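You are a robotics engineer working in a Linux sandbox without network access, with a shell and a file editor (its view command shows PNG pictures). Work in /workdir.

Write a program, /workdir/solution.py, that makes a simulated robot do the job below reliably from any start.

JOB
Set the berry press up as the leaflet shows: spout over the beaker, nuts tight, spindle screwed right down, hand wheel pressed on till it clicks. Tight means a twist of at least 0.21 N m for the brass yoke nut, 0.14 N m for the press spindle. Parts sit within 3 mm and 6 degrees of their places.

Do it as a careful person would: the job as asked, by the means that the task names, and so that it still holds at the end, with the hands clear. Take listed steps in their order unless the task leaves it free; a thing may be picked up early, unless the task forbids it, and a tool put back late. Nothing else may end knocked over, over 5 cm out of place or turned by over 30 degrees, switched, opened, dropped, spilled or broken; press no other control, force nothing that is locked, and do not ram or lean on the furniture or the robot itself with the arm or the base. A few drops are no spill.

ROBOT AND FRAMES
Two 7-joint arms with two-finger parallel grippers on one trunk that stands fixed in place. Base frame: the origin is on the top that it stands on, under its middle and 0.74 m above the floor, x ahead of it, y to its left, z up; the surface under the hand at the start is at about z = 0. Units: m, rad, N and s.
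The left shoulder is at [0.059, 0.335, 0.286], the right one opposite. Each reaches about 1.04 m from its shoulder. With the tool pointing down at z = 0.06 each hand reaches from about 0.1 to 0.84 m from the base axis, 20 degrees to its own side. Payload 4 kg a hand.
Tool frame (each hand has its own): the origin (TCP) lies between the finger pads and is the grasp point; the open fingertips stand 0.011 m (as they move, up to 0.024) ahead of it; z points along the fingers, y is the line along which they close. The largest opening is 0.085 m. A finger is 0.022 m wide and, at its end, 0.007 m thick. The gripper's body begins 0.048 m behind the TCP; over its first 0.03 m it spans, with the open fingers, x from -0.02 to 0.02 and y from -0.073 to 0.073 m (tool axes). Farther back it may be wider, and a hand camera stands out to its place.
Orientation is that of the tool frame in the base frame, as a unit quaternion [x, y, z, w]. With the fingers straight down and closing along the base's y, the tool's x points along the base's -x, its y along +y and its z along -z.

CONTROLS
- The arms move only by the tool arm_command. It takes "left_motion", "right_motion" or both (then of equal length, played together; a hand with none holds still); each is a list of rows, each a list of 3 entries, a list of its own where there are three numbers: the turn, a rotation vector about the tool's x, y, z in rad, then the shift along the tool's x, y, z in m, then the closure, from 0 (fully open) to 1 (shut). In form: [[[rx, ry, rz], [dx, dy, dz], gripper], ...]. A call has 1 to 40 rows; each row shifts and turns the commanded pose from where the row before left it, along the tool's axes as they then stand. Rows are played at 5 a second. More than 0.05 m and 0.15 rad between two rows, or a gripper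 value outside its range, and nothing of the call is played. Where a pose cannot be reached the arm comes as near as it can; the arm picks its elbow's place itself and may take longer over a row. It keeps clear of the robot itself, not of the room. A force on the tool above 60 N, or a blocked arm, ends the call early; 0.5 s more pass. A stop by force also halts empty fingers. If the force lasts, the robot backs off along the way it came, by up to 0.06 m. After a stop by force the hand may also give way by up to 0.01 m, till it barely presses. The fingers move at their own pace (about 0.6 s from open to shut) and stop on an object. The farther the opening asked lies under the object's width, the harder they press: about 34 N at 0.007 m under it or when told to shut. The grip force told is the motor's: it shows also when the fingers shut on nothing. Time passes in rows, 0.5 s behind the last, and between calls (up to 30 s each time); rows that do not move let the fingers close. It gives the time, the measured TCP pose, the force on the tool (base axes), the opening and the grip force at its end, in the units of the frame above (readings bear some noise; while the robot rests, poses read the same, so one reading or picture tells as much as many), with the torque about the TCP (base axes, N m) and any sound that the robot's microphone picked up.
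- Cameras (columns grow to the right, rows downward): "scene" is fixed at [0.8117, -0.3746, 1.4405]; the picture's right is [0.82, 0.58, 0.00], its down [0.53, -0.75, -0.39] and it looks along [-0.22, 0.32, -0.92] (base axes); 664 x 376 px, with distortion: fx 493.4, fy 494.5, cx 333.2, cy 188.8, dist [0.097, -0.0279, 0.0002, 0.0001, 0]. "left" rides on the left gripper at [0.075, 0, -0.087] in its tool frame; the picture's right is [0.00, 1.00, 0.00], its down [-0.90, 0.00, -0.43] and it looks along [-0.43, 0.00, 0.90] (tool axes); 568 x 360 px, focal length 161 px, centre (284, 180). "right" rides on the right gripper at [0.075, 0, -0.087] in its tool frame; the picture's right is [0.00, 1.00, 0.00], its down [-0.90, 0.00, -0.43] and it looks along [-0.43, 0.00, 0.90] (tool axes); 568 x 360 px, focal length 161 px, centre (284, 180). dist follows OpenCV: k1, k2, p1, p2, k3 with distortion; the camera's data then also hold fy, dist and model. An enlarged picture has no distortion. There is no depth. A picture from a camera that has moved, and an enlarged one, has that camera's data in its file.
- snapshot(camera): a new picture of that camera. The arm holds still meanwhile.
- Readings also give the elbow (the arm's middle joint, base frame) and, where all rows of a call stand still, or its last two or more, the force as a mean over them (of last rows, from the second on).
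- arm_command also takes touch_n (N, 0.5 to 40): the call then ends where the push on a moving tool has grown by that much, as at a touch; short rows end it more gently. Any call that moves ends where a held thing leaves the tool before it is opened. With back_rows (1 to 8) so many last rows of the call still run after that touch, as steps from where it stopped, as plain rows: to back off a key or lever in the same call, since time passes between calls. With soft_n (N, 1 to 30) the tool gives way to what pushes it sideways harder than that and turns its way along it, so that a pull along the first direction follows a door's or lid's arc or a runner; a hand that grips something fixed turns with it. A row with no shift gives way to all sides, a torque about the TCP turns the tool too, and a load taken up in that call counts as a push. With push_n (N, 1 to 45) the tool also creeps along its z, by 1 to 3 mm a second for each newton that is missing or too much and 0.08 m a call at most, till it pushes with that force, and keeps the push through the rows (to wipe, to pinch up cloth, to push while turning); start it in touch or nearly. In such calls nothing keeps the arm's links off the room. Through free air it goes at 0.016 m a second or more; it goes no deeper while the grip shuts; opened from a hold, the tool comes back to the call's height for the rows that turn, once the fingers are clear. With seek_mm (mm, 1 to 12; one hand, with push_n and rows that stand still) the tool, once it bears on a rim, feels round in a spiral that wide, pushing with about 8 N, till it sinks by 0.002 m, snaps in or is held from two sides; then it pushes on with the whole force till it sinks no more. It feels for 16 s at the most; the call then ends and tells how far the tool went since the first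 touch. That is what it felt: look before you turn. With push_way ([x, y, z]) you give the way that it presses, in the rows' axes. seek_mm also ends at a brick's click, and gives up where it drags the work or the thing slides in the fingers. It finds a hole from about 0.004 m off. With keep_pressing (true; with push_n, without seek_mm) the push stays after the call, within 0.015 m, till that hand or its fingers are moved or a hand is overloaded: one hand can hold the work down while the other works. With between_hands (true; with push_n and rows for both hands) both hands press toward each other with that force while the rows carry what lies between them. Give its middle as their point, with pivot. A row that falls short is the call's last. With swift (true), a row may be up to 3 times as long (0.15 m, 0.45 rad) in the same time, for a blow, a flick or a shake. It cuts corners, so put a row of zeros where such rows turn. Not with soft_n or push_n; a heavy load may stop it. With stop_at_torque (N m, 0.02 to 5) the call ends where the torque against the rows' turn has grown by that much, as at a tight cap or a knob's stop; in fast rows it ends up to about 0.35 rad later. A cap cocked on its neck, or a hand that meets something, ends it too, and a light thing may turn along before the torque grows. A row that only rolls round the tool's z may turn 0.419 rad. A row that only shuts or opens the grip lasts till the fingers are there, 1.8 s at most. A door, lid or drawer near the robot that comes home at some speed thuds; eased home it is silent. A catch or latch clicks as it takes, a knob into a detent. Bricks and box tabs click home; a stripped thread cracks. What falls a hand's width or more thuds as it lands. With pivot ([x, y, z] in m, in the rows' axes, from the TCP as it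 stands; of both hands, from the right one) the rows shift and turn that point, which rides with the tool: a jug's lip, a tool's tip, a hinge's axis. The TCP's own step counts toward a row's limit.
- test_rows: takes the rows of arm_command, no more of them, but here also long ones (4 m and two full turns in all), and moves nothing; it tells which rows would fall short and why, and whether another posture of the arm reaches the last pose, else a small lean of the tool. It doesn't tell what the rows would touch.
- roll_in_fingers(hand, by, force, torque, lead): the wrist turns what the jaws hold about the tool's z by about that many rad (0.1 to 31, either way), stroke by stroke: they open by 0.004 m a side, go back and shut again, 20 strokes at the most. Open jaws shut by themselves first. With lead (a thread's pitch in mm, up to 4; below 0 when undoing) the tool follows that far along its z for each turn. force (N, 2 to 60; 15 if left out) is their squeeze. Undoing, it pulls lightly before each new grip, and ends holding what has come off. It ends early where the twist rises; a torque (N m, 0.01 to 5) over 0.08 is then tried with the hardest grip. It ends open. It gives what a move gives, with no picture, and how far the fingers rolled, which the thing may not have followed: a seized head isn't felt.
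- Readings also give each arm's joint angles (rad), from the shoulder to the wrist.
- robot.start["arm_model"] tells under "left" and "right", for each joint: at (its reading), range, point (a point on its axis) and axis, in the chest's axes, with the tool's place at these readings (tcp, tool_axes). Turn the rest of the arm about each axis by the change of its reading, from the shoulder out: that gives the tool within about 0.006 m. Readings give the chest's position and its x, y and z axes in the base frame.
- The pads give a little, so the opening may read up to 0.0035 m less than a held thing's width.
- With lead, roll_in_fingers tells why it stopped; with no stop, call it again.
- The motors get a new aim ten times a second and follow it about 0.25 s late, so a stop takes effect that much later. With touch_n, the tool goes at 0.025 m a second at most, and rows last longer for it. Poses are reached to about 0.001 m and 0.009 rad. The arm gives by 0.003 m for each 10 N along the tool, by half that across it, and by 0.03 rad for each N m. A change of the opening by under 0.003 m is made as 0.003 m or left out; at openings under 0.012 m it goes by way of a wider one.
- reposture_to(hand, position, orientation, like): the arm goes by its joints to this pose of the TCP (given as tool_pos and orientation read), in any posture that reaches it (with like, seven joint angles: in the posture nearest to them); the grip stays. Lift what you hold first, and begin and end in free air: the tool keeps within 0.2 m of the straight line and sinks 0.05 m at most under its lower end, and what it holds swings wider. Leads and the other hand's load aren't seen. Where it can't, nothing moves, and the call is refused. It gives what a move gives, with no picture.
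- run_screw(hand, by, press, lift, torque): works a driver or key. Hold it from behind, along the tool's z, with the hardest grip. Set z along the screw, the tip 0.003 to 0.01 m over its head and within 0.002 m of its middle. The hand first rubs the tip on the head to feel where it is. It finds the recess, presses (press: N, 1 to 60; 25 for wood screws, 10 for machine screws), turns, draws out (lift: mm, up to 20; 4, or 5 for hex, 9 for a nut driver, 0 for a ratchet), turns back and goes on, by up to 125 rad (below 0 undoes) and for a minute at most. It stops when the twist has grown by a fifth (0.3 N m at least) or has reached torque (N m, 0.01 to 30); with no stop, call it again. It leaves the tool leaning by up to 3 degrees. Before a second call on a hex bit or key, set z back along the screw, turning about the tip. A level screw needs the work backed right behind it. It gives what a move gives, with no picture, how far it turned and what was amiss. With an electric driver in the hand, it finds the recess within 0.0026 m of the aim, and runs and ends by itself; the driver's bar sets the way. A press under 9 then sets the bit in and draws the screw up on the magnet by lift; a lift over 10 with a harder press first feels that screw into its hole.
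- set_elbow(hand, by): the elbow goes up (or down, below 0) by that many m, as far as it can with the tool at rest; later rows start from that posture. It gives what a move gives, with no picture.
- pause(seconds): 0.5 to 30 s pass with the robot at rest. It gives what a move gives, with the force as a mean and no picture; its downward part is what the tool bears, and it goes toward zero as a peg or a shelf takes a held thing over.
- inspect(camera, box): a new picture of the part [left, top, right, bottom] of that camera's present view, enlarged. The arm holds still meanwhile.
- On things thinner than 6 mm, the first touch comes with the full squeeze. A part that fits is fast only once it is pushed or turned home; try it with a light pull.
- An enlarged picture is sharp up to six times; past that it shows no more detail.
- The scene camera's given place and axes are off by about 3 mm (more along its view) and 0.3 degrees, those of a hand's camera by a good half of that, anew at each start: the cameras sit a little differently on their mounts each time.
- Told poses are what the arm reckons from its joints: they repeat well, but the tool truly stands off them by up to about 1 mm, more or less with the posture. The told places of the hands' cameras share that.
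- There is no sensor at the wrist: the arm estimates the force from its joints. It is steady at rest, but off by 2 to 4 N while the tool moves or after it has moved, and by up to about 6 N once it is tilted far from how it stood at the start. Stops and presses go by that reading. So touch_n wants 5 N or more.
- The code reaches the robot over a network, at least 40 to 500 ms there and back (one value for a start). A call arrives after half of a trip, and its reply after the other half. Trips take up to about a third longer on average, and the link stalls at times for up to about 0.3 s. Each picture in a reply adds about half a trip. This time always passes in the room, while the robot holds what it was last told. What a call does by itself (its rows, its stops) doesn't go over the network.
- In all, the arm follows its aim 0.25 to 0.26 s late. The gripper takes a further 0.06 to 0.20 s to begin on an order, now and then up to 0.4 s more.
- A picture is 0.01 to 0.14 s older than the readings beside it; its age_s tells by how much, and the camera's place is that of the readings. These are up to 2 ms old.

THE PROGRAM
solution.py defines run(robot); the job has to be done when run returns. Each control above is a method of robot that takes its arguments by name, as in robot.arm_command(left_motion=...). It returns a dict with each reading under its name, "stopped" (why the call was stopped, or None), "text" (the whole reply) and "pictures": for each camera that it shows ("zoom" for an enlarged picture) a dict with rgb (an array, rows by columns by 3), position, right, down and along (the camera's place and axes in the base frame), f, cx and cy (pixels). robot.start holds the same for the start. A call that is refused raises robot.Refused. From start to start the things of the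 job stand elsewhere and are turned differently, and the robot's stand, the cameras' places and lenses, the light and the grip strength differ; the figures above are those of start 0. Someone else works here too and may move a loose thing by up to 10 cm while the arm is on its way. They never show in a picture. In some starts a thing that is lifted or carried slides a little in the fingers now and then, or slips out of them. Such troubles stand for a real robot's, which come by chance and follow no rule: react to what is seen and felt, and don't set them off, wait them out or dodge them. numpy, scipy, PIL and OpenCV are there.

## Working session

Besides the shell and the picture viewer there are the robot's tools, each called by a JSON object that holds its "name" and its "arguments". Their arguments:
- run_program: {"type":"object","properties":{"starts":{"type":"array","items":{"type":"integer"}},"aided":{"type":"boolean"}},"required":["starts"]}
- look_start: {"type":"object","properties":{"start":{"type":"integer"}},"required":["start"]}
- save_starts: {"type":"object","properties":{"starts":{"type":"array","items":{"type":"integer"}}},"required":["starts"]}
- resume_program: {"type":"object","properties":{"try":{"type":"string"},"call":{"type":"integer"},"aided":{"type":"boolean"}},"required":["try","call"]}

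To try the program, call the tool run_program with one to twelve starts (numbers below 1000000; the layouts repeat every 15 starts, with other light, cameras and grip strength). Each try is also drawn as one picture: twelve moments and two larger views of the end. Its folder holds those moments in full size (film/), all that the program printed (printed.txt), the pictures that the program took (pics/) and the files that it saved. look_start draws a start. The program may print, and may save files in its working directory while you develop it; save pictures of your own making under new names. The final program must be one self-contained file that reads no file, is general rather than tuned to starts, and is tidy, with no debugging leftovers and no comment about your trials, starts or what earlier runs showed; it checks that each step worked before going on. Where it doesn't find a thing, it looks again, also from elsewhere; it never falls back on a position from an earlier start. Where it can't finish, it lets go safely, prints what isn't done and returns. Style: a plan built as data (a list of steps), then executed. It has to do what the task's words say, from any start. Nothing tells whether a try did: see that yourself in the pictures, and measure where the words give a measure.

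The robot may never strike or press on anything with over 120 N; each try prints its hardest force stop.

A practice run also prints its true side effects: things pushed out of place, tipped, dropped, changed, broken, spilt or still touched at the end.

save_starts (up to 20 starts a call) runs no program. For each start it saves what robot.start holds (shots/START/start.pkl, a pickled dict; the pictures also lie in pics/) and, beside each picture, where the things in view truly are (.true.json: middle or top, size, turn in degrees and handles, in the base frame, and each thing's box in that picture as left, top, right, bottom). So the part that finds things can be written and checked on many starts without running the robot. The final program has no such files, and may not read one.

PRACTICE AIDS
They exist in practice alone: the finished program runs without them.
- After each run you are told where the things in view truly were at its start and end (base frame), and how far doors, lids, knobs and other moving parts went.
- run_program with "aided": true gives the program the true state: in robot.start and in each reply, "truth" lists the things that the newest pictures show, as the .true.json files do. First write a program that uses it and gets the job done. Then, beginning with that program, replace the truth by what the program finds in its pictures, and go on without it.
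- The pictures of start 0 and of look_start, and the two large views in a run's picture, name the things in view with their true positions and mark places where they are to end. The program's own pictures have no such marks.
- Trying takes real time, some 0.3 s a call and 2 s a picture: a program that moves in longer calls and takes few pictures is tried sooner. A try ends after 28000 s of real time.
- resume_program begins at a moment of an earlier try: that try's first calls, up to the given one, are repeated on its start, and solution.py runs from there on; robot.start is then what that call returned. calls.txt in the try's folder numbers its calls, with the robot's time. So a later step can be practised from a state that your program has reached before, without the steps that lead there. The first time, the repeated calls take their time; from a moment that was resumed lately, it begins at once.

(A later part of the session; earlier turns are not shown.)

```bash
cd /workdir; cat src/g_measure.py src/b_vision.py
```

```text
# ---------------------------------------------------------------------------------------------
# Measuring things from close by
# ---------------------------------------------------------------------------------------------

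def fit_standing(views, thing, search, edges=None, turn=0.0, sink=0.0006):
    """The pose of an upright thing, within search of where it is thought to be, and how sure that is."""
    edges = edges or thing.kind.edges
    steps = span(search, max(0.001, search / 12))
    trials = lattice(x=steps, y=steps, rz=span(turn, 0.025))
    middle = thing.points(edges).mean(0) if not turn else thing.pose[:3, 3]
    return fit_pose(views, edges, thing.pose, [search, search, sink, 0, 0, turn], trials, at(*middle),
                    max(0.0012, search / 10))


def fit_seated(views, thing, edges):
    """The pose of a part that has been set on its seat."""
    if thing.kind is PAN:
        return fit_pan(views, thing, 0.004)
    return fit_standing(views, thing, 0.005, edges, 0.0 if thing.kind.round else 0.15)


def fit_fallen(views, thing, edges):
    """The pose of a part that may sit as it should, or have come down on the press askew."""
    edges, turn = edges or thing.kind.edges, 0.0 if thing.kind.round else 0.15
    seated = fit_seated(views, thing, edges)
    steps, tilts = span(0.021, 0.003), span(0.2, 0.2)
    trials = lattice(x=steps, y=steps, z=np.arange(0, 0.034, 0.003), rx=tilts, ry=tilts, rz=span(turn, 0.15))
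    axes = at(*thing.points(edges).mean(0))
    pose, _ = fit_pose(views, edges, thing.pose, [0.02, 0.02, 0.02, 0.2, 0.2, turn], trials, axes, 0.003)
    askew = fit_pose(views, edges, pose, [0.002, 0.002, 0.002, 0.05, 0.05, turn / 3], None, axes)
    return askew if askew[1] > seated[1] + 0.15 else seated


def fit_pan(views, thing, search):
    """The pan's pose, from its rim and then its spout, which a wide search looks for all round."""
    pose, _ = fit_standing(views, thing, search, rim_edges)
    turns = lattice(rz=span(np.pi if search > 0.005 else 0.12, 0.01))
    turned, spout = fit_pose(views, spout_edges, pose, [0, 0, 0, 0, 0, 0.1], turns)
    pose, support = fit_pose(views, PAN.edges, turned if spout > 0.5 else pose, [0.002, 0.002, 0.0006, 0, 0, 0.03])
    return pose, support if spout > 0.5 or search < 0.005 else 0.0


def resting(places, holder):
    """How the spindle comes to rest on the table and the holder's foot, with its middle and heading at places."""
    stations = np.array([0.003, 0.01, 0.018, 0.026, 0.034, 0.044, 0.054, 0.062, 0.068, 0.074, 0.079, 0.086, 0.093])
    under = carry(inverse(holder.pose) @ places, np.outer(stations - 0.048, [1, 0, 0]))
    heights = spindle_radius(stations) + 0.008 * (abs(under).max(-1) < 0.0405)
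    levers = stations - SPINDLE_BALANCE
    behind, ahead = levers < 0, levers > 0
    slopes = (heights[:, None, ahead] - heights[:, behind, None]) / (levers[ahead] - levers[behind, None])
    rises = (heights[:, behind, None] - slopes * levers[behind, None]).reshape(len(places), -1)
    slope = slopes.reshape(rises.shape)[np.arange(len(places)), rises.argmax(1)]
    lying = np.zeros((len(places), 6))
    lying[:, 2], lying[:, 4] = rises.max(1) + (0.048 - SPINDLE_BALANCE) * slope, np.pi / 2 - np.arctan(slope)
    return places @ rigid(lying) @ at(z=-0.048, yaw=np.pi)


def steeliness(view, relatives):
    """For each pose of the spindle, how much bluer the picture is inside its outline than just outside."""
    eye = inverse(relatives[len(relatives) // 2])[:3, 3]
    side = np.cross(UP, eye) / np.hypot(*eye[:2])
    stations = np.r_[np.linspace(0.003, 0.075, 12), 0.082, 0.087, 0.092]
    axis, radii = np.outer(stations, UP), spindle_radius(stations)
    inner = [axis + np.outer(share * radii, side) for share in (-0.45, 0, 0.45)]
    outer = [axis + np.outer(sign * (radii + 0.004), side) for sign in (-1, 1)]
    outer += [np.outer([-wide, 0, wide], side) + z * UP for wide, z in ((0.0, -0.005), (0.008, 0.104))]
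    inner, outer = (view.sample(view.blueness, view.pixels(carry(relatives, np.vstack(points)))).mean(1)
                    for points in (inner, outer))
    return inner - outer


def fit_lying(views, thing, search):
    """The pose of the spindle as it lies, by its colour and then by its edges; a wide search tries it both ways round."""
    def place_of(pose):
        return at(*carry(pose, [[0, 0, 0.048]])[0, :2], 0, np.arctan2(pose[1, 2], pose[0, 2]))

    steps = span(search, max(0.001, search / 8))
    moves = rigid(lattice(x=steps, y=steps, rz=span(22 * search, max(0.02, 2.5 * search))))
    fits = []
    for turn in (0, np.pi) if search > 0.01 else (0,):
        poses = resting(place_of(thing.pose) @ at(yaw=turn) @ moves, thing.beneath)
        scores = np.zeros(len(poses))
        for view in views:
            relatives = inverse(view.camera) @ poses
            edges = visible_edges(view, relatives[len(poses) // 2], spindle_outline)
            if len(edges):
                scores += 0.6 * view.agreement(relatives, edges, search / 16) + 2 * steeliness(view, relatives)
        fits.append((poses[scores.argmax()], scores.max() / len(views)))
    pose, support = max(fits, key=lambda fit: fit[1])
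    trials = lattice(x=span(0.005, 0.0005), y=span(0.001, 0.0005), z=span(0.001, 0.001), rz=span(0.02, 0.02))
    return fit_pose(views, spindle_edges, pose, [0.003, 0.001, 0.0006, 0, 0.006, 0.015], trials,
                    raised(place_of(pose), 0.011), 0.001)[0], support


def fit_loose(views, thing, search):
    if thing.kind is PAN:
        return fit_pan(views, thing, search)
    if thing.kind is SPINDLE and lean_of(thing.pose) > 1:
        return fit_lying(views, thing, search)
    return fit_standing(views, thing, search, turn=0 if thing.kind.round else 10 * search)


def locate(views, thing, search):
    """Put a loose thing's pose right from some views."""
    pose, support = fit_loose(views, thing, search)
    if support < thing.kind.sure:
        thing.missed_at.append(thing.pose[:3, 3])
        raise Lost(f"the {thing.kind.name} is not where it was seen")
    thing.pose = pose


def fit_load(view, load):
    """The pose of a thing between the pads: where it was, or slid and swung a little."""
    pads = view.tool @ at(z=fingertip(view.opening) - 0.008)
    turn = 0.09 if load.kind is PAN else 0.0
    snug = fit_pose([view], load.kind.edges, load.pose, [0.001, 0.0004, 0.0004, 0.005, 0.01, 0.01 + turn],
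                    lattice(x=span(0.002, 0.001), rz=span(turn, 0.01)), pads)
    steps = span(0.012, 0.001)
    slid = fit_pose([view], load.kind.edges, snug[0] if snug[1] > 0.4 else load.pose,
                    [0.004, 0.0004, 0.004, 0.02, 0.08, 0.02 + turn],
                    lattice(x=steps, z=steps[::2], ry=span(0.2, 0.04)), pads)
    return slid if slid[1] > snug[1] + 0.08 else snug


def measure_load(arm):
    """Find how the load sits in the fingers; tells whether it was found."""
    load = arm.load
    pose, support = fit_load(arm.look(load.points(), 0.013), load)
    if support >= load.kind.sure:
        load.pose, arm.held = pose, inverse(arm.pose) @ pose
    return support >= load.kind.sure


# ---------------------------------------------------------------------------------------------
# Pictures, and fitting a part's edges to them
# ---------------------------------------------------------------------------------------------

def ring(radius, z, x=0.0, y=0.0, count=48, arc=(0, 360)):
    """Edge points (place and direction) on a level circle."""
    a = np.radians(arc[0] + (arc[1] - arc[0]) * (np.arange(count) + 0.5) / count)
    return np.c_[x + radius * np.cos(a), y + radius * np.sin(a), z + 0 * a, -np.sin(a), np.cos(a), 0 * a]


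def stroke(start, end, count=12):
    """Edge points on a straight line."""
    way = np.subtract(end, start)
    return np.c_[np.linspace(start, end, count), np.tile(way / norm(way), (count, 1))]


def border(x0, x1, y0, y1, z, step=0.005):
    """Edge points on a level rectangle."""
    corners = np.array([[x0, y0, z], [x1, y0, z], [x1, y1, z], [x0, y1, z], [x0, y0, z]])
    return np.vstack([stroke(a, b, int(norm(b - a) / step) + 3)[1:-1] for a, b in zip(corners, corners[1:])])


def facing(eye, radius, z, count=12):
    """Edge points on that arc of a level circle about z which faces eye."""
    middle = np.degrees(np.arctan2(eye[1], eye[0]))
    half = 0.85 * np.degrees(np.arccos(min(1.0, radius / np.hypot(eye[0], eye[1]))))
    return ring(radius, z, count=count if half > 35 else 0, arc=(middle - half, middle + half))


def flanks(eye, radius, z0, z1, count=10, x=0.0):
    """Edge points on the outline of a cylinder along z, as it looks from eye."""
    off = np.arccos(min(1.0, radius / np.hypot(eye[0] - x, eye[1])))
    sides = np.arctan2(eye[1], eye[0] - x) + np.array([-off, off])
    return np.vstack([stroke([x + radius * np.cos(a), radius * np.sin(a), z0],
                             [x + radius * np.cos(a), radius * np.sin(a), z1], count if off > 0.6 else 0)
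                      for a in sides])


def along(grain, ways):
    """How well a picture's grain runs along some unit directions (-1 to 1)."""
    return grain[..., 0] * (ways[..., 0] ** 2 - ways[..., 1] ** 2) + grain[..., 1] * 2 * ways[..., 0] * ways[..., 1]


class View:
    """A picture, with the pose of its camera (x right, y down, z ahead)."""

    def __init__(self, picture, camera=None, tool=None, opening=0.0, screens=()):
        self.rgb = np.asarray(picture["rgb"])
        self.focal = np.array([picture["f"], picture.get("fy", picture["f"])])
        self.centre = np.array([picture["cx"], picture["cy"]]) - 0.5
        self.bend = picture.get("dist", (0.0, 0.0))[:2]
        self.size = np.array(self.rgb.shape[1::-1])
        if camera is None:
            camera = frame_from(*[picture[k] for k in ("right", "down", "along", "position")])
        self.camera, self.tool, self.opening = camera, tool, opening
        self.screen(screens)

    @cached_property
    def tones(self):
        return np.sqrt(self.rgb.astype(np.float32))

    @cached_property
    def blueness(self):
        logs = np.log(cv2.GaussianBlur(self.rgb.astype(np.float32), (0, 0), 1.0) + 12)
        return logs[..., 2] - logs[..., 0]

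    @cached_property
    def grain(self):
        """At each pixel, the direction of the edge there, as the cosine and sine of twice its angle."""
        smooth = cv2.GaussianBlur(self.tones, (0, 0), 1.0)
        gx, gy = (cv2.Sobel(smooth, cv2.CV_32F, *order, scale=1 / 8) for order in ((1, 0), (0, 1)))
        power = (gx ** 2 + gy ** 2).sum(2) + 0.12 ** 2
        return np.dstack([(gy ** 2 - gx ** 2).sum(2), -2 * (gx * gy).sum(2)]) / power[..., None]

    def pixels(self, points):
        """Pixels of points given in the camera's frame."""
        plane = points[..., :2] / np.maximum(points[..., 2:], 1e-3)
        if self.bend[0]:
            r2 = np.minimum((plane ** 2).sum(-1, keepdims=True), 1.5)
            plane = plane * (1 + self.bend[0] * r2 + self.bend[1] * r2 ** 2)
        return self.centre + self.focal * plane

    @cached_property
    def rays(self):
        """Unit rays (camera's frame) through the middles of squares of 4 x 4 pixels."""
        spots = np.dstack(np.meshgrid(*[np.arange(1.5, size, 4) for size in self.size]))
        plane = (spots - self.centre) / self.focal
        plane /= 1 + self.bend[0] * (plane ** 2).sum(2, keepdims=True)
        rays = np.dstack([plane, np.ones(plane.shape[:2])])
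        return rays / norm(rays, axis=2, keepdims=True)

    def screen(self, things):
        """Take note of things that stand in the way of the view."""
        rays = self.rays @ self.camera[:3, :3].T
        eye = self.camera[:3, 3]
        depths = [thing.depths(eye, rays) for thing in things if thing.distance(eye) > 0.01]
        self.depths = np.min(depths, axis=0) if depths else None

    def unscreened(self, points):
        """Which points (camera's frame) are in the picture and not behind a thing."""
        spots = self.pixels(points)
        seen = ((spots > 2) & (spots < self.size - 3)).all(-1)
        if self.depths is not None:
            columns, rows = np.moveaxis(np.clip(spots, 0, self.size - 1).astype(int) // 4, -1, 0)
            seen &= self.depths[rows, columns] > norm(points, axis=-1) - 0.006
        return seen

    def shows(self, points):
        """Which points (camera's frame) are in the picture and neither behind a thing nor behind the hand."""
        seen = self.unscreened(points)
        if self.tool is not None:
            mount = inverse(self.tool) @ self.camera
            eye, rays = mount[:3, 3], points @ mount[:3, :3].T + 1e-9
            for low, high in hand_boxes(self.opening):
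                first, last = (low - eye) / rays, (high - eye) / rays
                enter, leave = np.minimum(first, last).max(-1), np.maximum(first, last).min(-1)
                seen &= (enter > leave) | (enter > 1) | (leave < 0)
        return seen

    def sample(self, image, spots):
        """Values of an image at rows and columns of pixels; nothing beyond its border."""
        spots = np.clip(spots, -9, 9999).astype(np.float32)
        return cv2.remap(image, spots[..., 0], spots[..., 1], cv2.INTER_LINEAR)

    def outline(self, relative, edges):
        """Pixels and unit directions of edge points, for pose(s) relative to the camera."""
        spots = self.pixels(carry(relative, edges[:, :3]))
        ways = self.pixels(carry(relative, edges[:, :3] + 1e-3 * edges[:, 3:])) - spots
        return spots, ways / (norm(ways, axis=-1, keepdims=True) + 1e-9)

    def agreement(self, relative, edges, blur):
        """For each of many poses, how well the picture's edges run along the model's (-1 to 1)."""
        depth = carry(relative[len(relative) // 2], edges[:, :3])[:, 2].mean()
        grain = cv2.GaussianBlur(self.grain, (0, 0), max(0.8, blur * self.focal[0] / depth))
        scores = []
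        for chunk in np.array_split(relative, len(relative) // 2000 + 1):
            spots, ways = self.outline(chunk, edges)
            scores.append(along(self.sample(grain, spots), ways).mean(1))
        return np.concatenate(scores)

    def find_edges(self, relative, edges, reach):
        """The picture's edge near each model point: pixel, normal, metres a pixel, found or not."""
        spots, ways = self.outline(relative, edges)
        normals = ways[:, ::-1] * [1, -1]
        scale = carry(relative, edges[:, :3])[:, 2] / self.focal[0]
        wide = np.maximum(reach / scale, 1.5)
        steps = span(wide.max() + 3, 0.5)
        lines = spots[:, None] + steps[:, None] * normals[:, None]
        profile = sum(self.sample(self.tones, lines + side * ways[:, None]) for side in (-1.5, 0, 1.5))
        slope = norm(gaussian_filter1d(profile, 1.6, axis=1, order=1), axis=2)
        before, here, after = slope[:, :-2], slope[:, 1:-1], slope[:, 2:]
        away = steps[1:-1] / wide[:, None]
        peak = (here >= before) & (here > after) & (here > 0.12) & (abs(away) < 1)
        best = (peak * np.sqrt(here) * (1 - 0.6 * away ** 2)).argmax(1)
        pick = np.arange(len(spots)), best
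        fine = 0.25 * (before[pick] - after[pick]) / (before[pick] - 2 * here[pick] + after[pick] - 1e-9)
        spots = spots + (steps[1:-1][best] + np.clip(fine, -0.5, 0.5))[:, None] * normals
        grain = sum(self.sample(self.grain, (spots + side * ways)[None])[0] for side in (-2, 0, 2))
        return spots, normals, scale, peak[pick] & (along(grain, ways) > 0.7 * norm(grain, axis=1) + 0.1)


def visible_edges(view, relative, model):
    edges = model(inverse(relative)[:3, 3])
    return edges[view.shows(carry(relative, edges[:, :3]))]


def fit_edges(views, model, relatives, leeway, trials=None, reach=0.0012):
    """Fit the edges of a model to some views.

    relatives(x) gives the model's pose in each view's camera for the unknowns x, which are expected
    to lie within leeway of zero. The fit begins at the best few of the trials. Returns x and the share
    of the model's visible edges that the pictures bear out.
    """
    trials = np.zeros((1, 6)) if trials is None else trials
    scores = np.zeros(len(trials))
    for view, first, many in zip(views, relatives(np.zeros(6)), relatives(trials)):
        edges = visible_edges(view, first, model)
        if len(edges) and len(trials) > 1:
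            scores += view.agreement(many, edges[::len(edges) // 120 + 1], reach / 2)
    fits = []
    while len(fits) < 4 and scores.max() > -np.inf and not any(support > 0.8 for _, support in fits):
        start = trials[scores.argmax()]
        fits.append(settle(views, model, relatives, np.asarray(leeway, float), start.copy(), reach))
        scores[norm((trials - start) * [1, 1, 1, 0.06, 0.06, 0.06], axis=1) < 2 * reach] = -np.inf
    return fits[int(np.argmax([support - 0.02 * rank for rank, (_, support) in enumerate(fits)]))]


def settle(views, model, relatives, leeway, x, reach):
    """Draw the model's edges, from x on, to the nearest edges of the pictures."""
    free = np.flatnonzero(leeway)
    nudges = np.vstack([np.zeros(len(x)), 1e-5 * np.eye(len(x))[free]])
    support = 0.0
    for width in reach * np.array([1.3, 1.0, 0.7, 0.5, 0.4]):
        sets = [visible_edges(view, relative, model) for view, relative in zip(views, relatives(x))]
        if min(len(edges) for edges in sets) < 10:
            return x, 0.0
        found = [view.find_edges(relative, edges, width)
                 for view, relative, edges in zip(views, relatives(x), sets)]
        for _ in range(4):
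            rows, weights, good = [], [], []
            for view, many, edges, (spots, normals, scale, real) in zip(
                    views, relatives(x + nudges), sets, found):
                gaps = ((view.pixels(carry(many, edges[:, :3])) - spots) * normals).sum(-1) * scale
                slack = np.maximum(width / 3, 0.5 * scale)
                rows.append(gaps.T)
                weights.append(real / (1 + (gaps[0] / slack) ** 2) * 12 / len(edges) / 1.5e-4 ** 2)
                good.append(real & (abs(gaps[0]) < np.maximum(3e-4, 0.8 * scale)))
            rows, weights = np.vstack(rows), np.concatenate(weights)
            slopes = (rows[:, 1:] - rows[:, :1]) / 1e-5
            stiff = leeway[free] ** -2
            x[free] -= np.linalg.solve(slopes.T * weights @ slopes + np.diag(stiff),
                                       slopes.T * weights @ rows[:, 0] + stiff * x[free])
            support = float(np.concatenate(good).mean())
    return x, support


def fit_pose(views, model, guess, leeway, trials=None, axes=None, reach=0.0012):
    """The pose near guess that the views bear out best; the unknowns are shifts and turns in axes."""
    axes = guess if axes is None else axes
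    rest = inverse(axes) @ guess
    leads = [inverse(view.camera) @ axes for view in views]
    x, support = fit_edges(views, model, lambda x: [lead @ rigid(x) @ rest for lead in leads],
                           leeway, trials, reach)
    return axes @ rigid(x) @ rest, support
```

```bash
cd /workdir; cat src/c_parts.py
```

```text
# ---------------------------------------------------------------------------------------------
# The parts: their shapes, their looks and how they can be held
# ---------------------------------------------------------------------------------------------

POST_X = 0.078
BEAKER_Y = -0.088
SPINDLE_BALANCE = 0.065
TILTS = np.radians([0, 3, -3, 10, -10, 20, -20, 30, -30, 38, -38, 45, -45, 52, -52])
ALL_ROUND = np.radians(np.arange(0, 360, 15))


def fingertip(opening):
    """How far the fingertips stand ahead of the TCP."""
    return np.sqrt(0.0571 ** 2 - (opening / 2 - 0.0054) ** 2) - 0.0324


@dataclass
class Grip:
    """The tool's pose in a part's frame, the width gripped, and the opening before and after."""
    pose: np.ndarray
    width: float
    gap: float
    cost: float = 0.0
    seats: bool = True


def pinches(height, width, gap, y=0.0, xs=(0,), yaws=(0,), tilts=TILTS, **more):
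    """Grips from above, upright or tilted, whose pads come down to height."""
    return [Grip(at(yaw=yaw) @ at(x, y, height + 0.008 * np.cos(tilt) + 0.011 * abs(np.sin(tilt)), flip)
                 @ pitched(tilt) @ DOWN @ at(z=0.008 - fingertip(width)), width, gap, abs(tilt) + 15 * abs(x), **more)
            for tilt in tilts for x in xs for yaw in yaws for flip in ((0, np.pi) if y else (0,))]


def disc(radius, bore=0.0):
    points = grid(span(radius, 0.002), span(radius, 0.002))
    return points[(norm(points, axis=1) <= radius) & (norm(points, axis=1) >= bore)]


def patch(x0, x1, y0, y1, mirrored=(1, 1)):
    points = grid(np.arange(x0, x1 + 1e-6, 0.002), np.arange(y0, y1 + 1e-6, 0.002))
    return np.vstack([points, points * mirrored])


@dataclass(eq=False)
class Kind:
    """A kind of thing.

    solids: signed distances that fill it. edges(eye): its edge points as they look from eye.
    looks: the colours that it shows from above, as (colours, height, points).
    turns: the yaws that leave it as it is. sure: the share of its edges that a picture has to bear out.
    """
    name: str
    radius: float
    height: float
    solids: list
    edges: object = None
    looks: list = field(default_factory=list)
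    turns: np.ndarray = field(default_factory=lambda: np.zeros(1))
    grips: list = field(default_factory=list)
    sure: float = 0.48

    @property
    def round(self):
        return len(self.turns) > 4

    def distance(self, points):
        return np.min([solid(points) for solid in self.solids], axis=0)

    def sits(self, pose, seat):
        """Whether a pose is as good as the seat."""
        error = inverse(seat) @ pose
        turn = 0.0 if self.round else wrap(yaw_of(error) * len(self.turns)) / len(self.turns)
        return norm(error[:2, 3]) < 0.0025 and abs(error[2, 3]) < 0.003 and max(lean_of(error), abs(turn)) < 0.07

    @cached_property
    def balls(self):
        """Balls (x, y, z, radius) that fill it."""
        points = grid(span(self.radius, 0.003), span(self.radius, 0.003), np.arange(0.003, self.height, 0.003))
        depth = -self.distance(points)
        points, sizes, balls = points[depth > 0], np.maximum(depth[depth > 0], 0.003), []
        while len(points):
            best = sizes.argmax()
            balls.append([*points[best], sizes[best]])
            apart = norm(points - points[best], axis=1) > sizes[best] + 0.009
            points, sizes = points[apart], sizes[apart]
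        return np.array(balls)


@dataclass(eq=False)
class Thing:
    kind: Kind
    pose: np.ndarray
    fitted: bool = False
    examined: bool = False
    beneath: "Thing" = None
    missed_at: list = field(default_factory=list)

    def distance(self, points):
        return self.kind.distance((points - self.pose[:3, 3]) @ self.pose[:3, :3])

    def depths(self, eye, rays):
        """How far each ray from eye goes till it meets the thing."""
        flat = rays.reshape(-1, 3)
        far, going = np.zeros(len(flat)), np.arange(len(flat))
        while len(going):
            gaps = self.distance(eye + far[going, None] * flat[going])
            far[going] += gaps
            going = going[(gaps > 0.003) & (far[going] < 2.0)]
        return far.reshape(rays.shape[:-1])

    def points(self, edges=None):
        """Its edge points in the base frame, as they look from aslant above."""
        return carry(self.pose, (edges or self.kind.edges)(np.array([0.2, 0.0, 0.4]))[:, :3])


def base_edges(eye):
    sides = [stroke([s * x0, y0, 0.0135], [s * x1, y1, 0.0135], 10) for s in (1, -1)
             for x0, y0, x1, y1 in ((0.094, -0.044, 0.094, 0.05), (0.04, -0.048, 0.09, -0.048),
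                                    (0.04, 0.054, 0.09, 0.054), (0.0353, -0.054, 0.0353, -0.12))]
    return np.vstack([*sides, stroke([-0.031, -0.124, 0.0135], [0.031, -0.124, 0.0135], 10)])


def skeleton_edges(eye):
    """The frame's edges that still show when the press is built up."""
    return np.vstack([base_edges(eye), *[flanks(eye, 0.007, 0.12, 0.195, 8, x) for x in (POST_X, -POST_X)]])


def ring_edges(eye):
    return np.vstack([ring(0.0279, 0.0224, y=BEAKER_Y), ring(0.0306, 0.0224, y=BEAKER_Y)])


def pedestal_edges(eye):
    return np.vstack([ring(0.0456, 0.086), ring(0.0404, 0.086)])


def stud_edges(eye, x):
    return np.vstack([ring(0.003, 0.2315, x, count=16), flanks(eye, 0.004, 0.219, 0.229, 6, x)])


def post_edges(eye):
    return np.vstack([edges for x in (POST_X, -POST_X) for edges in (
        stud_edges(eye, x), ring(0.007, 0.2005, x, count=20), flanks(eye, 0.007, 0.17, 0.197, 6, x))])


def yoke_end_edges(side):
    """The edges that show where a stud stands out of the yoke."""
    x = side * POST_X
    sides = [stroke([x - side * 0.02, y, 0.216], [x + side * 0.014, y, 0.216], 6) for y in (-0.0148, 0.0148)]
    return lambda eye: np.vstack([stud_edges(eye, x), stud_edges(eye, x), *sides])


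def spout_edges(eye):
    return np.vstack([stroke([x, -0.061, 0.0259], [x, -0.077, 0.0259], 10) for x in (-0.0105, -0.0084, 0.0084, 0.0105)])


def rim_edges(eye):
    return np.vstack([ring(0.0555, 0.031, arc=(-70, 250)), ring(0.0525, 0.031, arc=(-70, 250))])


def yoke_edges(eye):
    holes = [ring(0.0046, 0.016, x, count=14) for x in (POST_X, -POST_X)]
    return np.vstack([border(-0.0957, 0.0957, -0.0148, 0.0148, 0.016, 0.007), *holes, bush_edges(eye)])


def bush_edges(eye):
    return np.vstack([ring(0.0145, 0.022, count=24), ring(0.0095, 0.022, count=24)])


def spindle_radius(stations):
    return np.select([stations < 0.028, stations < 0.078], [0.0055, 0.0068], 0.0133)


def spindle_edges(eye):
    arcs = [facing(eye, r, z, 7) for r, z in ((0.0055, 0.003), (0.0138, 0.078), (0.0138, 0.0935), (0.0115, 0.096))]
    return np.vstack([flanks(eye, 0.0055, 0.004, 0.027), flanks(eye, 0.0138, 0.079, 0.093, 7), *arcs])


def spindle_outline(eye):
    return np.vstack([flanks(eye, 0.0055, 0.002, 0.027, 6), flanks(eye, 0.007, 0.031, 0.074), facing(eye, 0.0055, 0, 4),
                      flanks(eye, 0.0138, 0.08, 0.094, 5), facing(eye, 0.0138, 0.078, 7), facing(eye, 0.0125, 0.095, 7)])


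def head_edges(eye):
    return np.vstack([ring(0.0115, 0.096, count=24), ring(0.0138, 0.0935, count=24),
                      flanks(eye, 0.0138, 0.079, 0.093, 5), facing(eye, 0.0138, 0.078, 8)])


def rim_of_basket(eye):
    return np.vstack([ring(0.0411, 0.075), ring(0.0372, 0.075)])


def knob_edges(eye):
    return np.vstack([ring(0.011, 0.026, count=20), ring(0.009, 0.028, count=20)])


def leaflet_point(x, share):
    """The point of the leaflet's sheet that lies a share of the way up."""
    return [x, -0.0965 + 0.15 * share, 0.265 * share]


def leaflet_row(colours, share, x0, x1):
    _, y, z = leaflet_point(0, share)
    return colours, z, patch(x0, x1, y - 0.004, y + 0.004)


def leaflet_edges(eye):
    uprights = [stroke(leaflet_point(x, 0.05), leaflet_point(x, 0.9), 20) for x in (-0.21, -0.1, 0, 0.1, 0.21)]
    levels = [stroke(leaflet_point(-0.2, up), leaflet_point(0.2, up), 24) for up in (0.015, 0.335, 0.62, 1)]
    return np.vstack(uprights + levels)


def leaflet_wedge(p):
    return outside(abs(p[..., 0]) - 0.21, p[..., 2] - 0.265, 0.492 * p[..., 2] - 0.87 * (p[..., 1] + 0.0965)) - 0.004


INK = "red brown black brass wood"
GROUND = "table shade"

LEAFLET = Kind(
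    "leaflet", 0.23, 0.265, [leaflet_wedge], leaflet_edges,
    [(GROUND, 0.0, patch(-0.2, 0.2, -0.125, -0.11)), (GROUND, 0.0, patch(0.225, 0.24, -0.09, -0.03, (-1, 1))),
     leaflet_row("pale", 0.04, -0.2, 0.1), leaflet_row("pale", 0.33, -0.2, 0.08), leaflet_row("pale", 0.6, -0.2, 0.2),
     leaflet_row("pale", 0.18, -0.13, -0.08), leaflet_row(INK, 0.21, 0.12, 0.18), leaflet_row(INK, 0.2, 0.03, 0.05)])

WALL = Kind("wall", 9.0, 9.0, [lambda p: -p[..., 1]], lambda eye: stroke([-0.5, 0, 0], [0.5, 0, 0], 100))

FRAME = Kind(
    "press frame", 0.13, 0.2315,
    [brick(-0.095, 0.095, -0.05, 0.055, 0, 0.015), brick(-0.036, 0.036, -0.125, 0, 0, 0.015),
     drum(0.031, 0, 0.0225, y=BEAKER_Y), drum(0.025, 0, 0.07), drum(0.046, 0.066, 0.086),
     *[drum(radius, 0, top, x) for x in (POST_X, -POST_X) for radius, top in ((0.007, 0.2005), (0.004, 0.2315))]],
    lambda eye: np.vstack([base_edges(eye), ring_edges(eye)[::2], pedestal_edges(eye)[::2]]),
    [("red", 0.014, patch(0.05, 0.09, -0.044, 0.05, (-1, 1))), ("red", 0.014, patch(-0.03, 0.03, -0.12, -0.05)),
     (GROUND, 0.0, patch(0.046, 0.09, -0.12, -0.06, (-1, 1))),
     (GROUND, 0.0, patch(0.104, 0.116, -0.045, 0.05, (-1, 1)))])

HOLDER = Kind(
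    "spindle holder", 0.057, 0.04, [brick(-0.04, 0.04, -0.04, 0.04, 0, 0.008), drum(0.016, 0, 0.04)],
    lambda eye: np.vstack([border(-0.0398, 0.0398, -0.0398, 0.0398, 0.008), ring(0.0158, 0.04, count=24),
                           ring(0.0074, 0.04, count=12)]),
    [("brown", 0.01, patch(-0.036, 0.036, 0.02, 0.036, (1, -1))),
     ("brown", 0.01, patch(0.02, 0.036, -0.036, 0.036, (-1, 1))),
     (GROUND, 0.0, np.vstack([patch(-0.04, 0.04, 0.046, 0.052, (1, -1)), patch(0.046, 0.052, -0.04, 0.04, (-1, 1))]))],
    np.radians([0, 90, 180, 270]))

BEAKER = Kind(
    "beaker", 0.025, 0.055, [drum(0.025, 0, 0.055)],
    lambda eye: np.vstack([ring(0.025, 0.055), ring(0.0217, 0.055), flanks(eye, 0.025, 0.005, 0.05)]),
    [("pale", 0.055, disc(0.0255, 0.021)), ("shade black", 0.055, disc(0.017)), (GROUND, 0.055, disc(0.04, 0.031))],
    ALL_ROUND, pinches(0.028, 0.0497, 0.072))

PAN = Kind(
    "juice pan", 0.083, 0.031,
    [drum(0.0555, 0, 0.031, bore=0.052), drum(0.0555, 0, 0.011), brick(-0.011, 0.011, -0.08, -0.05, 0.004, 0.026)],
    lambda eye: np.vstack([rim_edges(eye), spout_edges(eye)]),
    [("pale", 0.02, disc(0.035)), ("pale", 0.025, disc(0.054, 0.04)), ("pale", 0.02, patch(-0.008, 0.008, -0.08, -0.06)),
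     (GROUND, 0.0, disc(0.078, 0.066))],
    grips=pinches(0.013, 0.0037, 0.02, 0.0545)
    + pinches(0.013, 0.0037, 0.02, 0.0545, yaws=np.radians([-120, -60, 60, 120]), seats=False))

BASKET = Kind(
    "basket", 0.042, 0.075, [drum(0.042, 0, 0.075, bore=0.037), drum(0.04, 0, 0.05)],
    lambda eye: np.vstack([rim_of_basket(eye), flanks(eye, 0.0413, 0.005, 0.07)]),
    [("red", 0.052, disc(0.022)), ("wood table brown", 0.075, disc(0.042, 0.036)), ("brown wood", 0.06, disc(0.04, 0.03)),
     (GROUND, 0.0, disc(0.07, 0.056))],
    ALL_ROUND, pinches(0.055, 0.006, 0.022, 0.0392, tilts=TILTS[:9]), 0.42)

PLATE = Kind(
    "press plate", 0.036, 0.028, [drum(0.036, 0, 0.012), drum(0.011, 0, 0.028)],
    lambda eye: np.vstack([ring(0.036, 0.012), knob_edges(eye)]),
    [("wood", 0.012, disc(0.033, 0.022)), ("wood", 0.016, disc(0.02)), (GROUND, 0.0, disc(0.052, 0.042))],
    ALL_ROUND, pinches(0.014, 0.0221, 0.036))

BLOCK = Kind(
    "pressure block", 0.019, 0.0304, [drum(0.019, 0, 0.0304)],
    lambda eye: np.vstack([ring(0.0181, 0.03, count=36), ring(0.01, 0.0303, count=24),
                           flanks(eye, 0.019, 0.003, 0.027, 6), facing(eye, 0.019, 0.0, 8)]),
    [("brown", 0.026, disc(0.019, 0.012)), ("pale", 0.03, disc(0.008)), (GROUND, 0.0, disc(0.04, 0.03))],
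    ALL_ROUND, pinches(0.015, 0.0375, 0.056))

YOKE = Kind(
    "yoke", 0.097, 0.022, [brick(-0.096, 0.096, -0.015, 0.015, 0, 0.016), drum(0.0145, 0, 0.022)], yoke_edges,
    [("red", 0.016, patch(0.02, 0.092, -0.01, 0.01)), ("red", 0.016, patch(-0.092, -0.02, -0.01, 0.01)),
     ("brass", 0.022, disc(0.014, 0.008)), (GROUND, 0.0, patch(-0.09, 0.09, 0.024, 0.032, (1, -1)))],
    np.radians([0, 180]),
    pinches(0.003, 0.0299, 0.05) + pinches(0.003, 0.0299, 0.05, xs=(-0.06, -0.035, 0.035, 0.06), seats=False), 0.55)

NUT = Kind(
    "nut", 0.0145, 0.017, [drum(0.0145, 0, 0.017)],
    lambda eye: np.vstack([ring(0.0145, 0.017, count=36), ring(0.0044, 0.017, count=16),
                           flanks(eye, 0.0145, 0.007, 0.015, 3), facing(eye, 0.0145, 0.0051, 12)]),
    [("brass", 0.014, disc(0.013, 0.006)), (GROUND, 0.0, disc(0.03, 0.022))],
    ALL_ROUND, pinches(0.004, 0.0293, 0.048))

WHEEL = Kind(
    "hand wheel", 0.047, 0.027, [drum(0.047, 0, 0.01), drum(0.021, 0, 0.027)],
    lambda eye: np.vstack([ring(0.047, 0.0093), ring(0.04, 0.01), ring(0.021, 0.024, count=24),
                           ring(0.018, 0.027, count=24)]),
    [("black", 0.01, disc(0.047, 0.04)), ("black", 0.024, disc(0.02)), ("shade table", 0.005, disc(0.038, 0.026)),
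     (GROUND, 0.0, disc(0.064, 0.054))],
    ALL_ROUND, pinches(0.012, 0.0416, 0.06))

HEAD_GRIPS = [Grip(at(z=0.086) @ pitched(angle) @ DOWN @ at(x=0.004, z=0.007 - fingertip(0.0276)), 0.0276, 0.044,
                   abs(angle - np.pi / 4)) for angle in np.radians([45, 35, 55, 25, 65])]
SHAFT_GRIPS = [Grip(at(z=station) @ pitched(np.pi / 2) @ grip.pose, grip.width, grip.gap, grip.cost, seats=False)
               for station in (0.06, 0.045, 0.03) for grip in pinches(-0.004, 0.0131, 0.028, yaws=(0, np.pi))]
SPINDLE = Kind(
    "spindle", 0.014, 0.096, [drum(0.007, 0, 0.08), drum(0.014, 0.078, 0.096)], spindle_edges,
    [("pale", 0.012, patch(0.004, 0.076, -0.004, 0.004)), ("pale", 0.016, patch(0.08, 0.094, -0.011, 0.011)),
     ("table shade brown", 0.004, patch(0.0, 0.07, 0.013, 0.019)),
     ("table shade brown", 0.004, patch(0.0, 0.07, -0.019, -0.013)),
     ("table shade brown", 0.004, np.vstack([patch(-0.016, -0.008, -0.01, 0.01), patch(0.106, 0.114, -0.01, 0.01)]))],
    ALL_ROUND, HEAD_GRIPS + SHAFT_GRIPS, 0.42)
LYING = at(z=0.0062) @ pitched(np.radians(84.5)) @ at(yaw=np.pi)

UNSEEN_FRAME = Kind("press frame", 0.14, 0.232, [drum(0.14, 0, 0.232)])
ROBOT_FEET = Kind("robot", 0.4, 2.0, [drum(0.06, 0, 0.12), drum(0.045, 0, 2.0),
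                                      drum(0.05, 0, 0.33, 0.06, 0.33), drum(0.05, 0, 0.33, 0.06, -0.33)])
```

```bash
cd /workdir; cat src/d_arm.py
```

```text
# ---------------------------------------------------------------------------------------------
# One arm: its reach, its outline, its moves and its camera
# ---------------------------------------------------------------------------------------------

UPPER_ARM, FOREARM, HAND_LENGTH = 0.4208, 0.3143, 0.3095
ELBOW = 0.076
FULL_OPENING = 0.0851
LENS = rigid([0.075, 0, -0.087, 0, -0.4445, 0]) @ at(yaw=np.pi / 2)
WIDE_BOX = [70, 0, 498, 271]
TOUCH = 6.0


def hand_boxes(opening):
    """Corners of boxes (tool frame) round what the hand hides from its own camera."""
    tip, half = fingertip(opening), opening / 2
    boxes = [(np.array([-0.04, -0.04, -0.15]), np.array([0.03, 0.04, -0.055]))]
    for wide, y0, y1, z0, z1 in ((0.012, half - 0.001, half + 0.013, tip - 0.04, tip + 0.001),
                                 (0.020, half - 0.006, half + 0.032, tip - 0.06, tip - 0.037),
                                 (0.020, 0.0, 0.07, -0.09, tip - 0.055)):
        boxes.append((np.array([-wide, y0, z0]), np.array([wide, y1, z1])))
        boxes.append((np.array([-wide, -y1, z0]), np.array([wide, -y0, z1])))
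    return boxes


def hand_balls(opening):
    """Balls (tool frame: x, y, z, radius) that fill the hand and its camera."""
    tip, half = fingertip(opening), opening / 2
    finger = [(x, half + radius, tip - back, radius) for x in (-0.0075, 0, 0.0075)
              for back, radius in ((0.0035, 0.0035), (0.011, 0.004), (0.02, 0.005), (0.03, 0.006))]
    finger += [(0, half + 0.011, tip - 0.044, 0.016), (0, half + 0.018, tip - 0.056, 0.016),
               (0, 0.034 + 0.55 * half, -0.06, 0.017), (0, 0.052 + 0.1 * half, -0.085, 0.015)]
    body = [(0, 0, -z, 0.039) for z in np.arange(0.085, 0.33, 0.03)]
    body += [(0.083, 0, -0.095, 0.024), (0.055, 0, -0.11, 0.016), (-0.04, 0, -0.088, 0.02)]
    body += [(0.06, y, -0.14, 0.025) for y in (-0.028, 0, 0.028)]
    finger = np.array(finger)
    return np.vstack([finger, finger * [1, -1, 1, 1], body])


def finger_edges(eye):
    """Edge points (tool frame) of the open fingers' pads."""
    edges = []
    for side in (1, -1):
        face = [[0.0119, side * y, z] for y, z in ((0.0435, 0.006), (0.0489, 0.006), (0.0489, -0.0273), (0.0435, -0.0273))]
        edges += [stroke(a, b, count) for a, b, count in zip(face, face[1:] + face[:1], (5, 12, 5, 12))]
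        edges.append(stroke([-0.0101, side * 0.0426, 0.006], [-0.0101, side * 0.0426, -0.0273]))
    return np.vstack(edges)


def placed(poses, balls):
    """Balls given in the frame(s) of poses, in the outer frame."""
    centres = carry(poses, balls[:, :3])
    return np.concatenate([centres, np.broadcast_to(balls[:, 3:], centres.shape[:-1] + (1,))], -1)


def link_balls(shoulder, elbows, wrists):
    """Balls along the upper arm and the forearm, with larger ones at the elbow and the wrist."""
    elbows, wrists = elbows[..., None, :], wrists[..., None, :]
    centres = np.concatenate([shoulder + np.linspace(0.45, 1, 6)[:, None] * (elbows - shoulder),
                              elbows + np.linspace(0.15, 1, 7)[:, None] * (wrists - elbows)], -2)
    radii = np.array([0.052] * 4 + [0.062, ELBOW, 0.062] + [0.052] * 5 + [0.058])
    return np.concatenate([centres, np.broadcast_to(radii[:, None], centres.shape[:-1] + (1,))], -1)


def tool_pose(stances):
    """Pose(s) from stances: x, y, z, the lean about two level axes that turn with the tool, and its heading."""
    stances = np.asarray(stances, float)
    return rigid(stances * [1, 1, 1, 0, 0, 1]) @ rigid(stances * [0, 0, 0, 1, 1, 0]) @ DOWN


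def between(stances, step=0.02, turn=0.1, eased=False):
    """Stances along the straight legs from each stance to the next, the first one left out."""
    legs = []
    for start, end in zip(stances, stances[1:]):
        way = end - start
        count = max(norm(way[:3]) / step, (norm(way[3:5]) + abs(way[5])) / turn, 1)
        pace = np.ones(int(np.ceil(count)))
        if eased:
            pace = np.r_[0.4, pace, 0.4]
        legs.append(start + np.cumsum(pace)[:, None] / pace.sum() * way)
    return np.vstack(legs)


class Chain:
    """An arm's joints, to foresee where the robot will put its elbow."""

    def __init__(self, model, chest):
        self.zero, self.limits = np.array(model["at"]), np.array(model["range"])
        self.points, self.axes = carry(chest, model["point"]), np.array(model["axis"]) @ chest[:3, :3].T
        self.tool = chest @ frame_from(*model["tool_axes"], model["tcp"])
        self.twists = np.zeros((7, 4, 4))
        self.twists[:, :3, :3] = np.cross(np.eye(3), self.axes[:, None])
        self.twists[:, :3, 3] = np.cross(self.points, self.axes)

    def place(self, angles):
        """The tool's pose, a point on each joint's axis, and how the tool moves with each joint."""
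        change = (angles - self.zero)[:, None, None]
        turns = np.eye(4) + np.sin(change) * self.twists + (1 - np.cos(change)) * (self.twists @ self.twists)
        links = np.array(list(itertools.accumulate(turns, np.matmul)))
        tool, points = links[-1] @ self.tool, carry(links, self.points[:, None])[:, 0]
        axes = (links[:, :3, :3] @ self.axes[..., None])[..., 0]
        return tool, points, np.vstack([np.cross(axes, tool[:3, 3] - points).T, axes.T])

    def slack(self, angles):
        return np.minimum(angles - self.limits[:, 0], self.limits[:, 1] - angles).min()

    def track(self, angles, poses):
        """Follow the poses with the least joint motion: angles, elbows and wrists; None beyond the arm's range."""
        found, least = [], min(0.04, self.slack(angles) - 0.03)
        for pose in poses:
            for _ in range(2):
                tool, points, slopes = self.place(angles)
                error = np.r_[pose[:3, 3] - tool[:3, 3], np.cross(tool[:3, :3].T, pose[:3, :3].T).sum(0) / 2]
                angles = angles + slopes.T @ np.linalg.solve(slopes @ slopes.T + 1e-4 * np.eye(6), error)
            if self.slack(angles) < least or norm(error[:3]) > 0.015:
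                return None
            found.append((angles, points[3], points[5]))
        return [np.array(column) for column in zip(*found)]

    def swings(self, angles):
        """The angles as the elbow swings to either side with the tool at rest."""
        pose = self.place(angles)[0]
        yield angles
        for side, now in ((1, angles), (-1, angles)):
            for _ in range(16):
                slopes = self.place(now)[2]
                free = np.linalg.svd(slopes)[2][-1]
                tracked = self.track(now + 0.08 * side * free * np.sign(np.linalg.det([*slopes, free])), [pose])
                if tracked is None:
                    break
                now = tracked[0][0]
                yield now

    def rolled(self, angles, turn):
        """The angles once the tool has rolled by turn, or as far as the wrist lets it."""
        for _ in range(8):
            tracked = self.track(angles, [self.place(angles)[0] @ at(yaw=turn / 8)])
            angles = tracked[0][0] if tracked else angles
        return angles


class Arm:
    def __init__(self, robot, readings, name):
        self.robot, self.readings, self.name = robot, readings, name
        self.side = 1 if name == "left" else -1
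        self.shoulder = np.array([0.059, 0.33 * self.side, 0.286])
        self.chain = Chain(readings["arm_model"][name], frame_from(*readings["chest axes"], readings["chest position"]))
        self.lens = LENS
        self.closure = 0.0
        self.rest = None
        self.load = self.grip = self.held = None

    # What it reads

    def reading(self, name):
        return np.asarray(self.readings[f"{self.name}_{name}"], float)

    @property
    def pose(self):
        return frame_from(*Rotation.from_quat(self.reading("orientation")).as_matrix().T, self.reading("tool_pos"))

    @property
    def opening(self):
        return float(self.reading("opening"))

    @property
    def angles(self):
        return self.reading("joint angles")

    def holds(self):
        return abs(self.opening - self.grip.width) < 0.004 and self.opening > self.grip.width / 2

    def body(self):
        """The arm as a thing that is in the other arm's way."""
        tool, points, _ = self.chain.place(self.angles)
        hand = carry(tool, [[0.02, 0, -0.13], [0, 0, -0.04]])
        rods = [rod(points[1], points[3], 0.06), rod(points[3], points[5], 0.06), rod(points[5], hand[0], 0.055),
                rod(*hand, 0.09)]
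        return Thing(Kind("arm", 9.0, 9.0, rods), np.eye(4))

    # What it can reach

    def wrist(self, poses):
        return poses[..., :3, 3] - HAND_LENGTH * poses[..., :3, 2]

    def bearing(self, poses):
        way = self.wrist(poses) - self.shoulder
        return np.arctan2(way[..., 1], way[..., 0])

    def elbow(self, poses):
        """Where the elbow is when it is at its highest."""
        way = self.wrist(poses) - self.shoulder
        length = norm(way, axis=-1, keepdims=True)
        over = UP - way[..., 2:] * way / length ** 2
        ahead = np.minimum((UPPER_ARM ** 2 - FOREARM ** 2 + length ** 2) / (2 * length), UPPER_ARM)
        return (self.shoulder + ahead * way / length
                + np.sqrt(UPPER_ARM ** 2 - ahead ** 2) * over / norm(over, axis=-1, keepdims=True))

    def stance(self, poses, heading=None):
        """The stance(s) of pose(s), with the heading nearest to the one given, or to an untwisted wrist."""
        upright = poses[..., 2, :3] * [1, -1, -1]
        sine = np.hypot(upright[..., 0], upright[..., 1]) + 1e-12
        stances = np.zeros(poses.shape[:-2] + (6,))
        stances[..., 3:5] = upright[..., [1, 0]] * [1, -1] * (np.arctan2(sine, upright[..., 2]) / sine)[..., None]
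        middle = self.bearing(poses) if heading is None else heading
        stances[..., 5] = middle + wrap(yaw_of(poses @ DOWN @ rigid(-stances)) - middle)
        stances[..., :3] = poses[..., :3, 3]
        return stances

    def present(self):
        return self.stance(self.pose, self.bearing(self.pose) - self.side * self.angles[6])

    def twist(self, stances):
        return stances[..., 5] - self.bearing(tool_pose(stances))

    def reach(self, poses):
        """How far the arm is from the ends of its reach at each pose, in about metres; below 0 is beyond them."""
        way = self.wrist(poses) - self.shoulder
        forearm = self.wrist(poses) - self.elbow(poses)
        bend = np.arccos(np.clip((forearm * poses[..., :3, 2]).sum(-1) / norm(forearm, axis=-1), -1, 1))
        length = norm(way, axis=-1)
        return np.min([0.727 - length, length - 0.265, norm(way[..., :2], axis=-1) - 0.13, 0.2 * (1.98 - bend)], axis=0)

    def ease(self, stances):
        """Like reach, with the wrist's twist counted in."""
        return np.minimum(self.reach(tool_pose(stances)), 0.1 * (2.7 - abs(self.twist(stances))))

    def within_reach(self, stance):
        """The stance, leaned about the TCP by as little as brings it into reach."""
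        pose = tool_pose(stance)
        leans = np.array(sorted(span(0.35, 0.025), key=abs))
        swing = at(*stance[:3], self.bearing(pose))
        poses = swing @ rigid(lattice(ry=leans)) @ inverse(swing) @ pose
        return self.stance(poses[np.minimum(self.reach(poses), 0.004).argmax()], stance[5])

    def rows(self, stances):
        poses = np.concatenate([[self.pose], tool_pose(stances)])
        steps = inverse(poses[:-1]) @ poses[1:]
        return [[turn.tolist(), step[:3, 3].tolist(), self.closure] for turn, step in zip(turn_of(steps), steps)]

    def can_follow(self, stances):
        """Whether the robot's own check lets the arm go through these stances."""
        path = between([self.present(), *stances], step=0.12, turn=0.4)[:40]
        try:
            return "every row is in reach" in self.robot.test_rows(**{f"{self.name}_motion": self.rows(path)})
        except self.robot.Refused:
            return False

    # How it moves

    def call(self, control, **arguments):
        """Use one of the robot's controls, and keep track of the load."""
        try:
            reply = getattr(self.robot, control)(**arguments)
        except self.robot.Refused as refusal:
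            raise Trouble(f"{control} was refused: {refusal}") from refusal
        self.readings.update(reply)
        if self.load:
            self.load.pose = self.pose @ self.held
            if not self.holds() or "left the tool" in (reply.get("stopped") or ""):
                thing, self.load = self.load, None
                thing.pose = level(thing.pose, 0.0)
                raise Lost(f"the {thing.kind.name} slipped out of the fingers")
        return reply

    def play(self, rows, **options):
        for first in range(0, len(rows), 40):
            reply = self.call("arm_command", **{f"{self.name}_motion": rows[first:first + 40]}, **options)
            if reply["stopped"]:
                break
        return reply

    def still(self, count=1):
        return [[[0, 0, 0], [0, 0, 0], self.closure]] * count

    def follow(self, stances, step=0.04, slack=0.003, short=0.005, **options):
        """Go through the stances in free air, and mend what is left over at the end if it is more than slack."""
        goal = tool_pose(stances[-1])
        path = between([self.present(), *stances], step, 0.14, eased=True)
        for _ in range(4):
            for piece in np.array_split(path, (len(path) + 38) // 39):
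                stopped = self.play(self.rows(piece) + self.still(), **options)["stopped"]
                if stopped:
                    raise Lost(f"the {self.name} arm met something on its way: {stopped}")
            error = inverse(self.pose) @ goal
            left_over = norm(error[:3, 3]) + 0.08 * norm(turn_of(error))
            if left_over < slack or left_over > 0.03:
                break
            path = between([self.present(), stances[-1]], 0.01, 0.05)
        if left_over > short:
            raise Trouble(f"the {self.name} arm fell short")

    def glide(self, pose, step=0.02, **options):
        """Go straight to a pose near by."""
        self.follow([self.stance(pose, self.present()[5])], step, **options)

    def withdraw(self, pose, step=0.015):
        """Go straight to a pose near by, leaning as far as the reach asks."""
        self.follow([self.within_reach(self.stance(pose, self.present()[5]))], step, short=0.03)

    def sink(self, depth, force=TOUCH, step=0.0015):
        """Go straight down by depth at most; tells whether something was touched on the way."""
        count = int(np.ceil(depth / step))
        row = [[0, 0, 0], (self.pose[2, :3] * -depth / count).tolist(), self.closure]
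        return bool(self.play([row] * count, touch_n=force)["stopped"])

    def bear_down(self, force, rows=8, **options):
        return self.play(self.still(rows), push_n=force, push_way=(-self.pose[2, :3]).tolist(), **options)

    def set_fingers(self, opening, wait=True):
        self.closure = float(np.clip(1 - opening / FULL_OPENING, 0, 1))
        if wait:
            self.play(self.still(2))

    def reposture(self, angles):
        """Swing the elbow, so that the tool stands as before with these joint angles."""
        if norm(angles - self.angles) > 0.05:
            self.call("reposture_to", hand=self.name, position=self.reading("tool_pos").tolist(),
                      orientation=self.reading("orientation").tolist(), like=angles.tolist())

    def unwind(self):
        """Turn the shoulder back where it stands turned over, if the upper arm is about upright."""
        mirrored = self.angles * [1, -1, 1, 1, 1, 1, 1] - np.pi * np.sign(self.angles) * [1, 0, 1, 0, 0, 0, 0]
        if norm(mirrored) < norm(self.angles) - 0.4 and abs(self.angles[1]) < 0.2:
            self.reposture(mirrored)

    # What it sees

    def calibrate(self, picture):
        """Find where the camera sits on the hand, from a picture of the open fingers."""
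        steps = span(0.006, 0.001)
        shift, support = fit_edges([View(picture, np.eye(4))], finger_edges, lambda x: [inverse(LENS @ rigid(x))],
                                   [0.003] * 3 + [0] * 3, lattice(x=steps, y=steps, z=steps), 0.001)
        if support > 0.7:
            self.lens = LENS @ rigid(shift)
        return support > 0.7

    def view(self, picture, screens=()):
        return View(picture, self.pose @ self.lens, self.pose, self.opening, screens)

    def would_see(self, poses, points):
        """Which share of the points the camera would see past the hand and its load, at each pose of the tool."""
        blank = {"rgb": np.zeros((360, 568, 3)), "f": 170.0, "cx": 284, "cy": 180}
        view = View(blank, self.lens, np.eye(4), self.opening, [Thing(self.load.kind, self.held)])
        seen = carry(inverse(poses @ self.lens), points)
        return view.shows(seen.reshape(-1, 3)).reshape(seen.shape[:2]).mean(1)

    def look(self, points=None, margin=0.0, screens=()):
        """An enlarged picture that holds the points (base frame) with a margin round them, or a wide one."""
        box = WIDE_BOX
        if points is not None:
            seen = carry(inverse(self.pose @ self.lens), points)
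            spots = np.array([284, 180]) + 161.1 * seen[:, :2] / np.maximum(seen[:, 2:], 0.01)
            border = 161.1 * 1.3 * margin / max(seen[:, 2].mean(), 0.01)
            low, high = spots.min(0) - border, spots.max(0) + border
            half = np.clip(max((high - low) / [568, 360]), 1 / 6, 0.9) * np.array([284, 180])
            middle = np.clip((low + high) / 2, half, [568, 360] - half)
            box = [int(round(v)) for v in (*(middle - half), *(middle + half))]
        return self.view(self.call("inspect", camera=self.name, box=box)["pictures"]["zoom"], screens)
```

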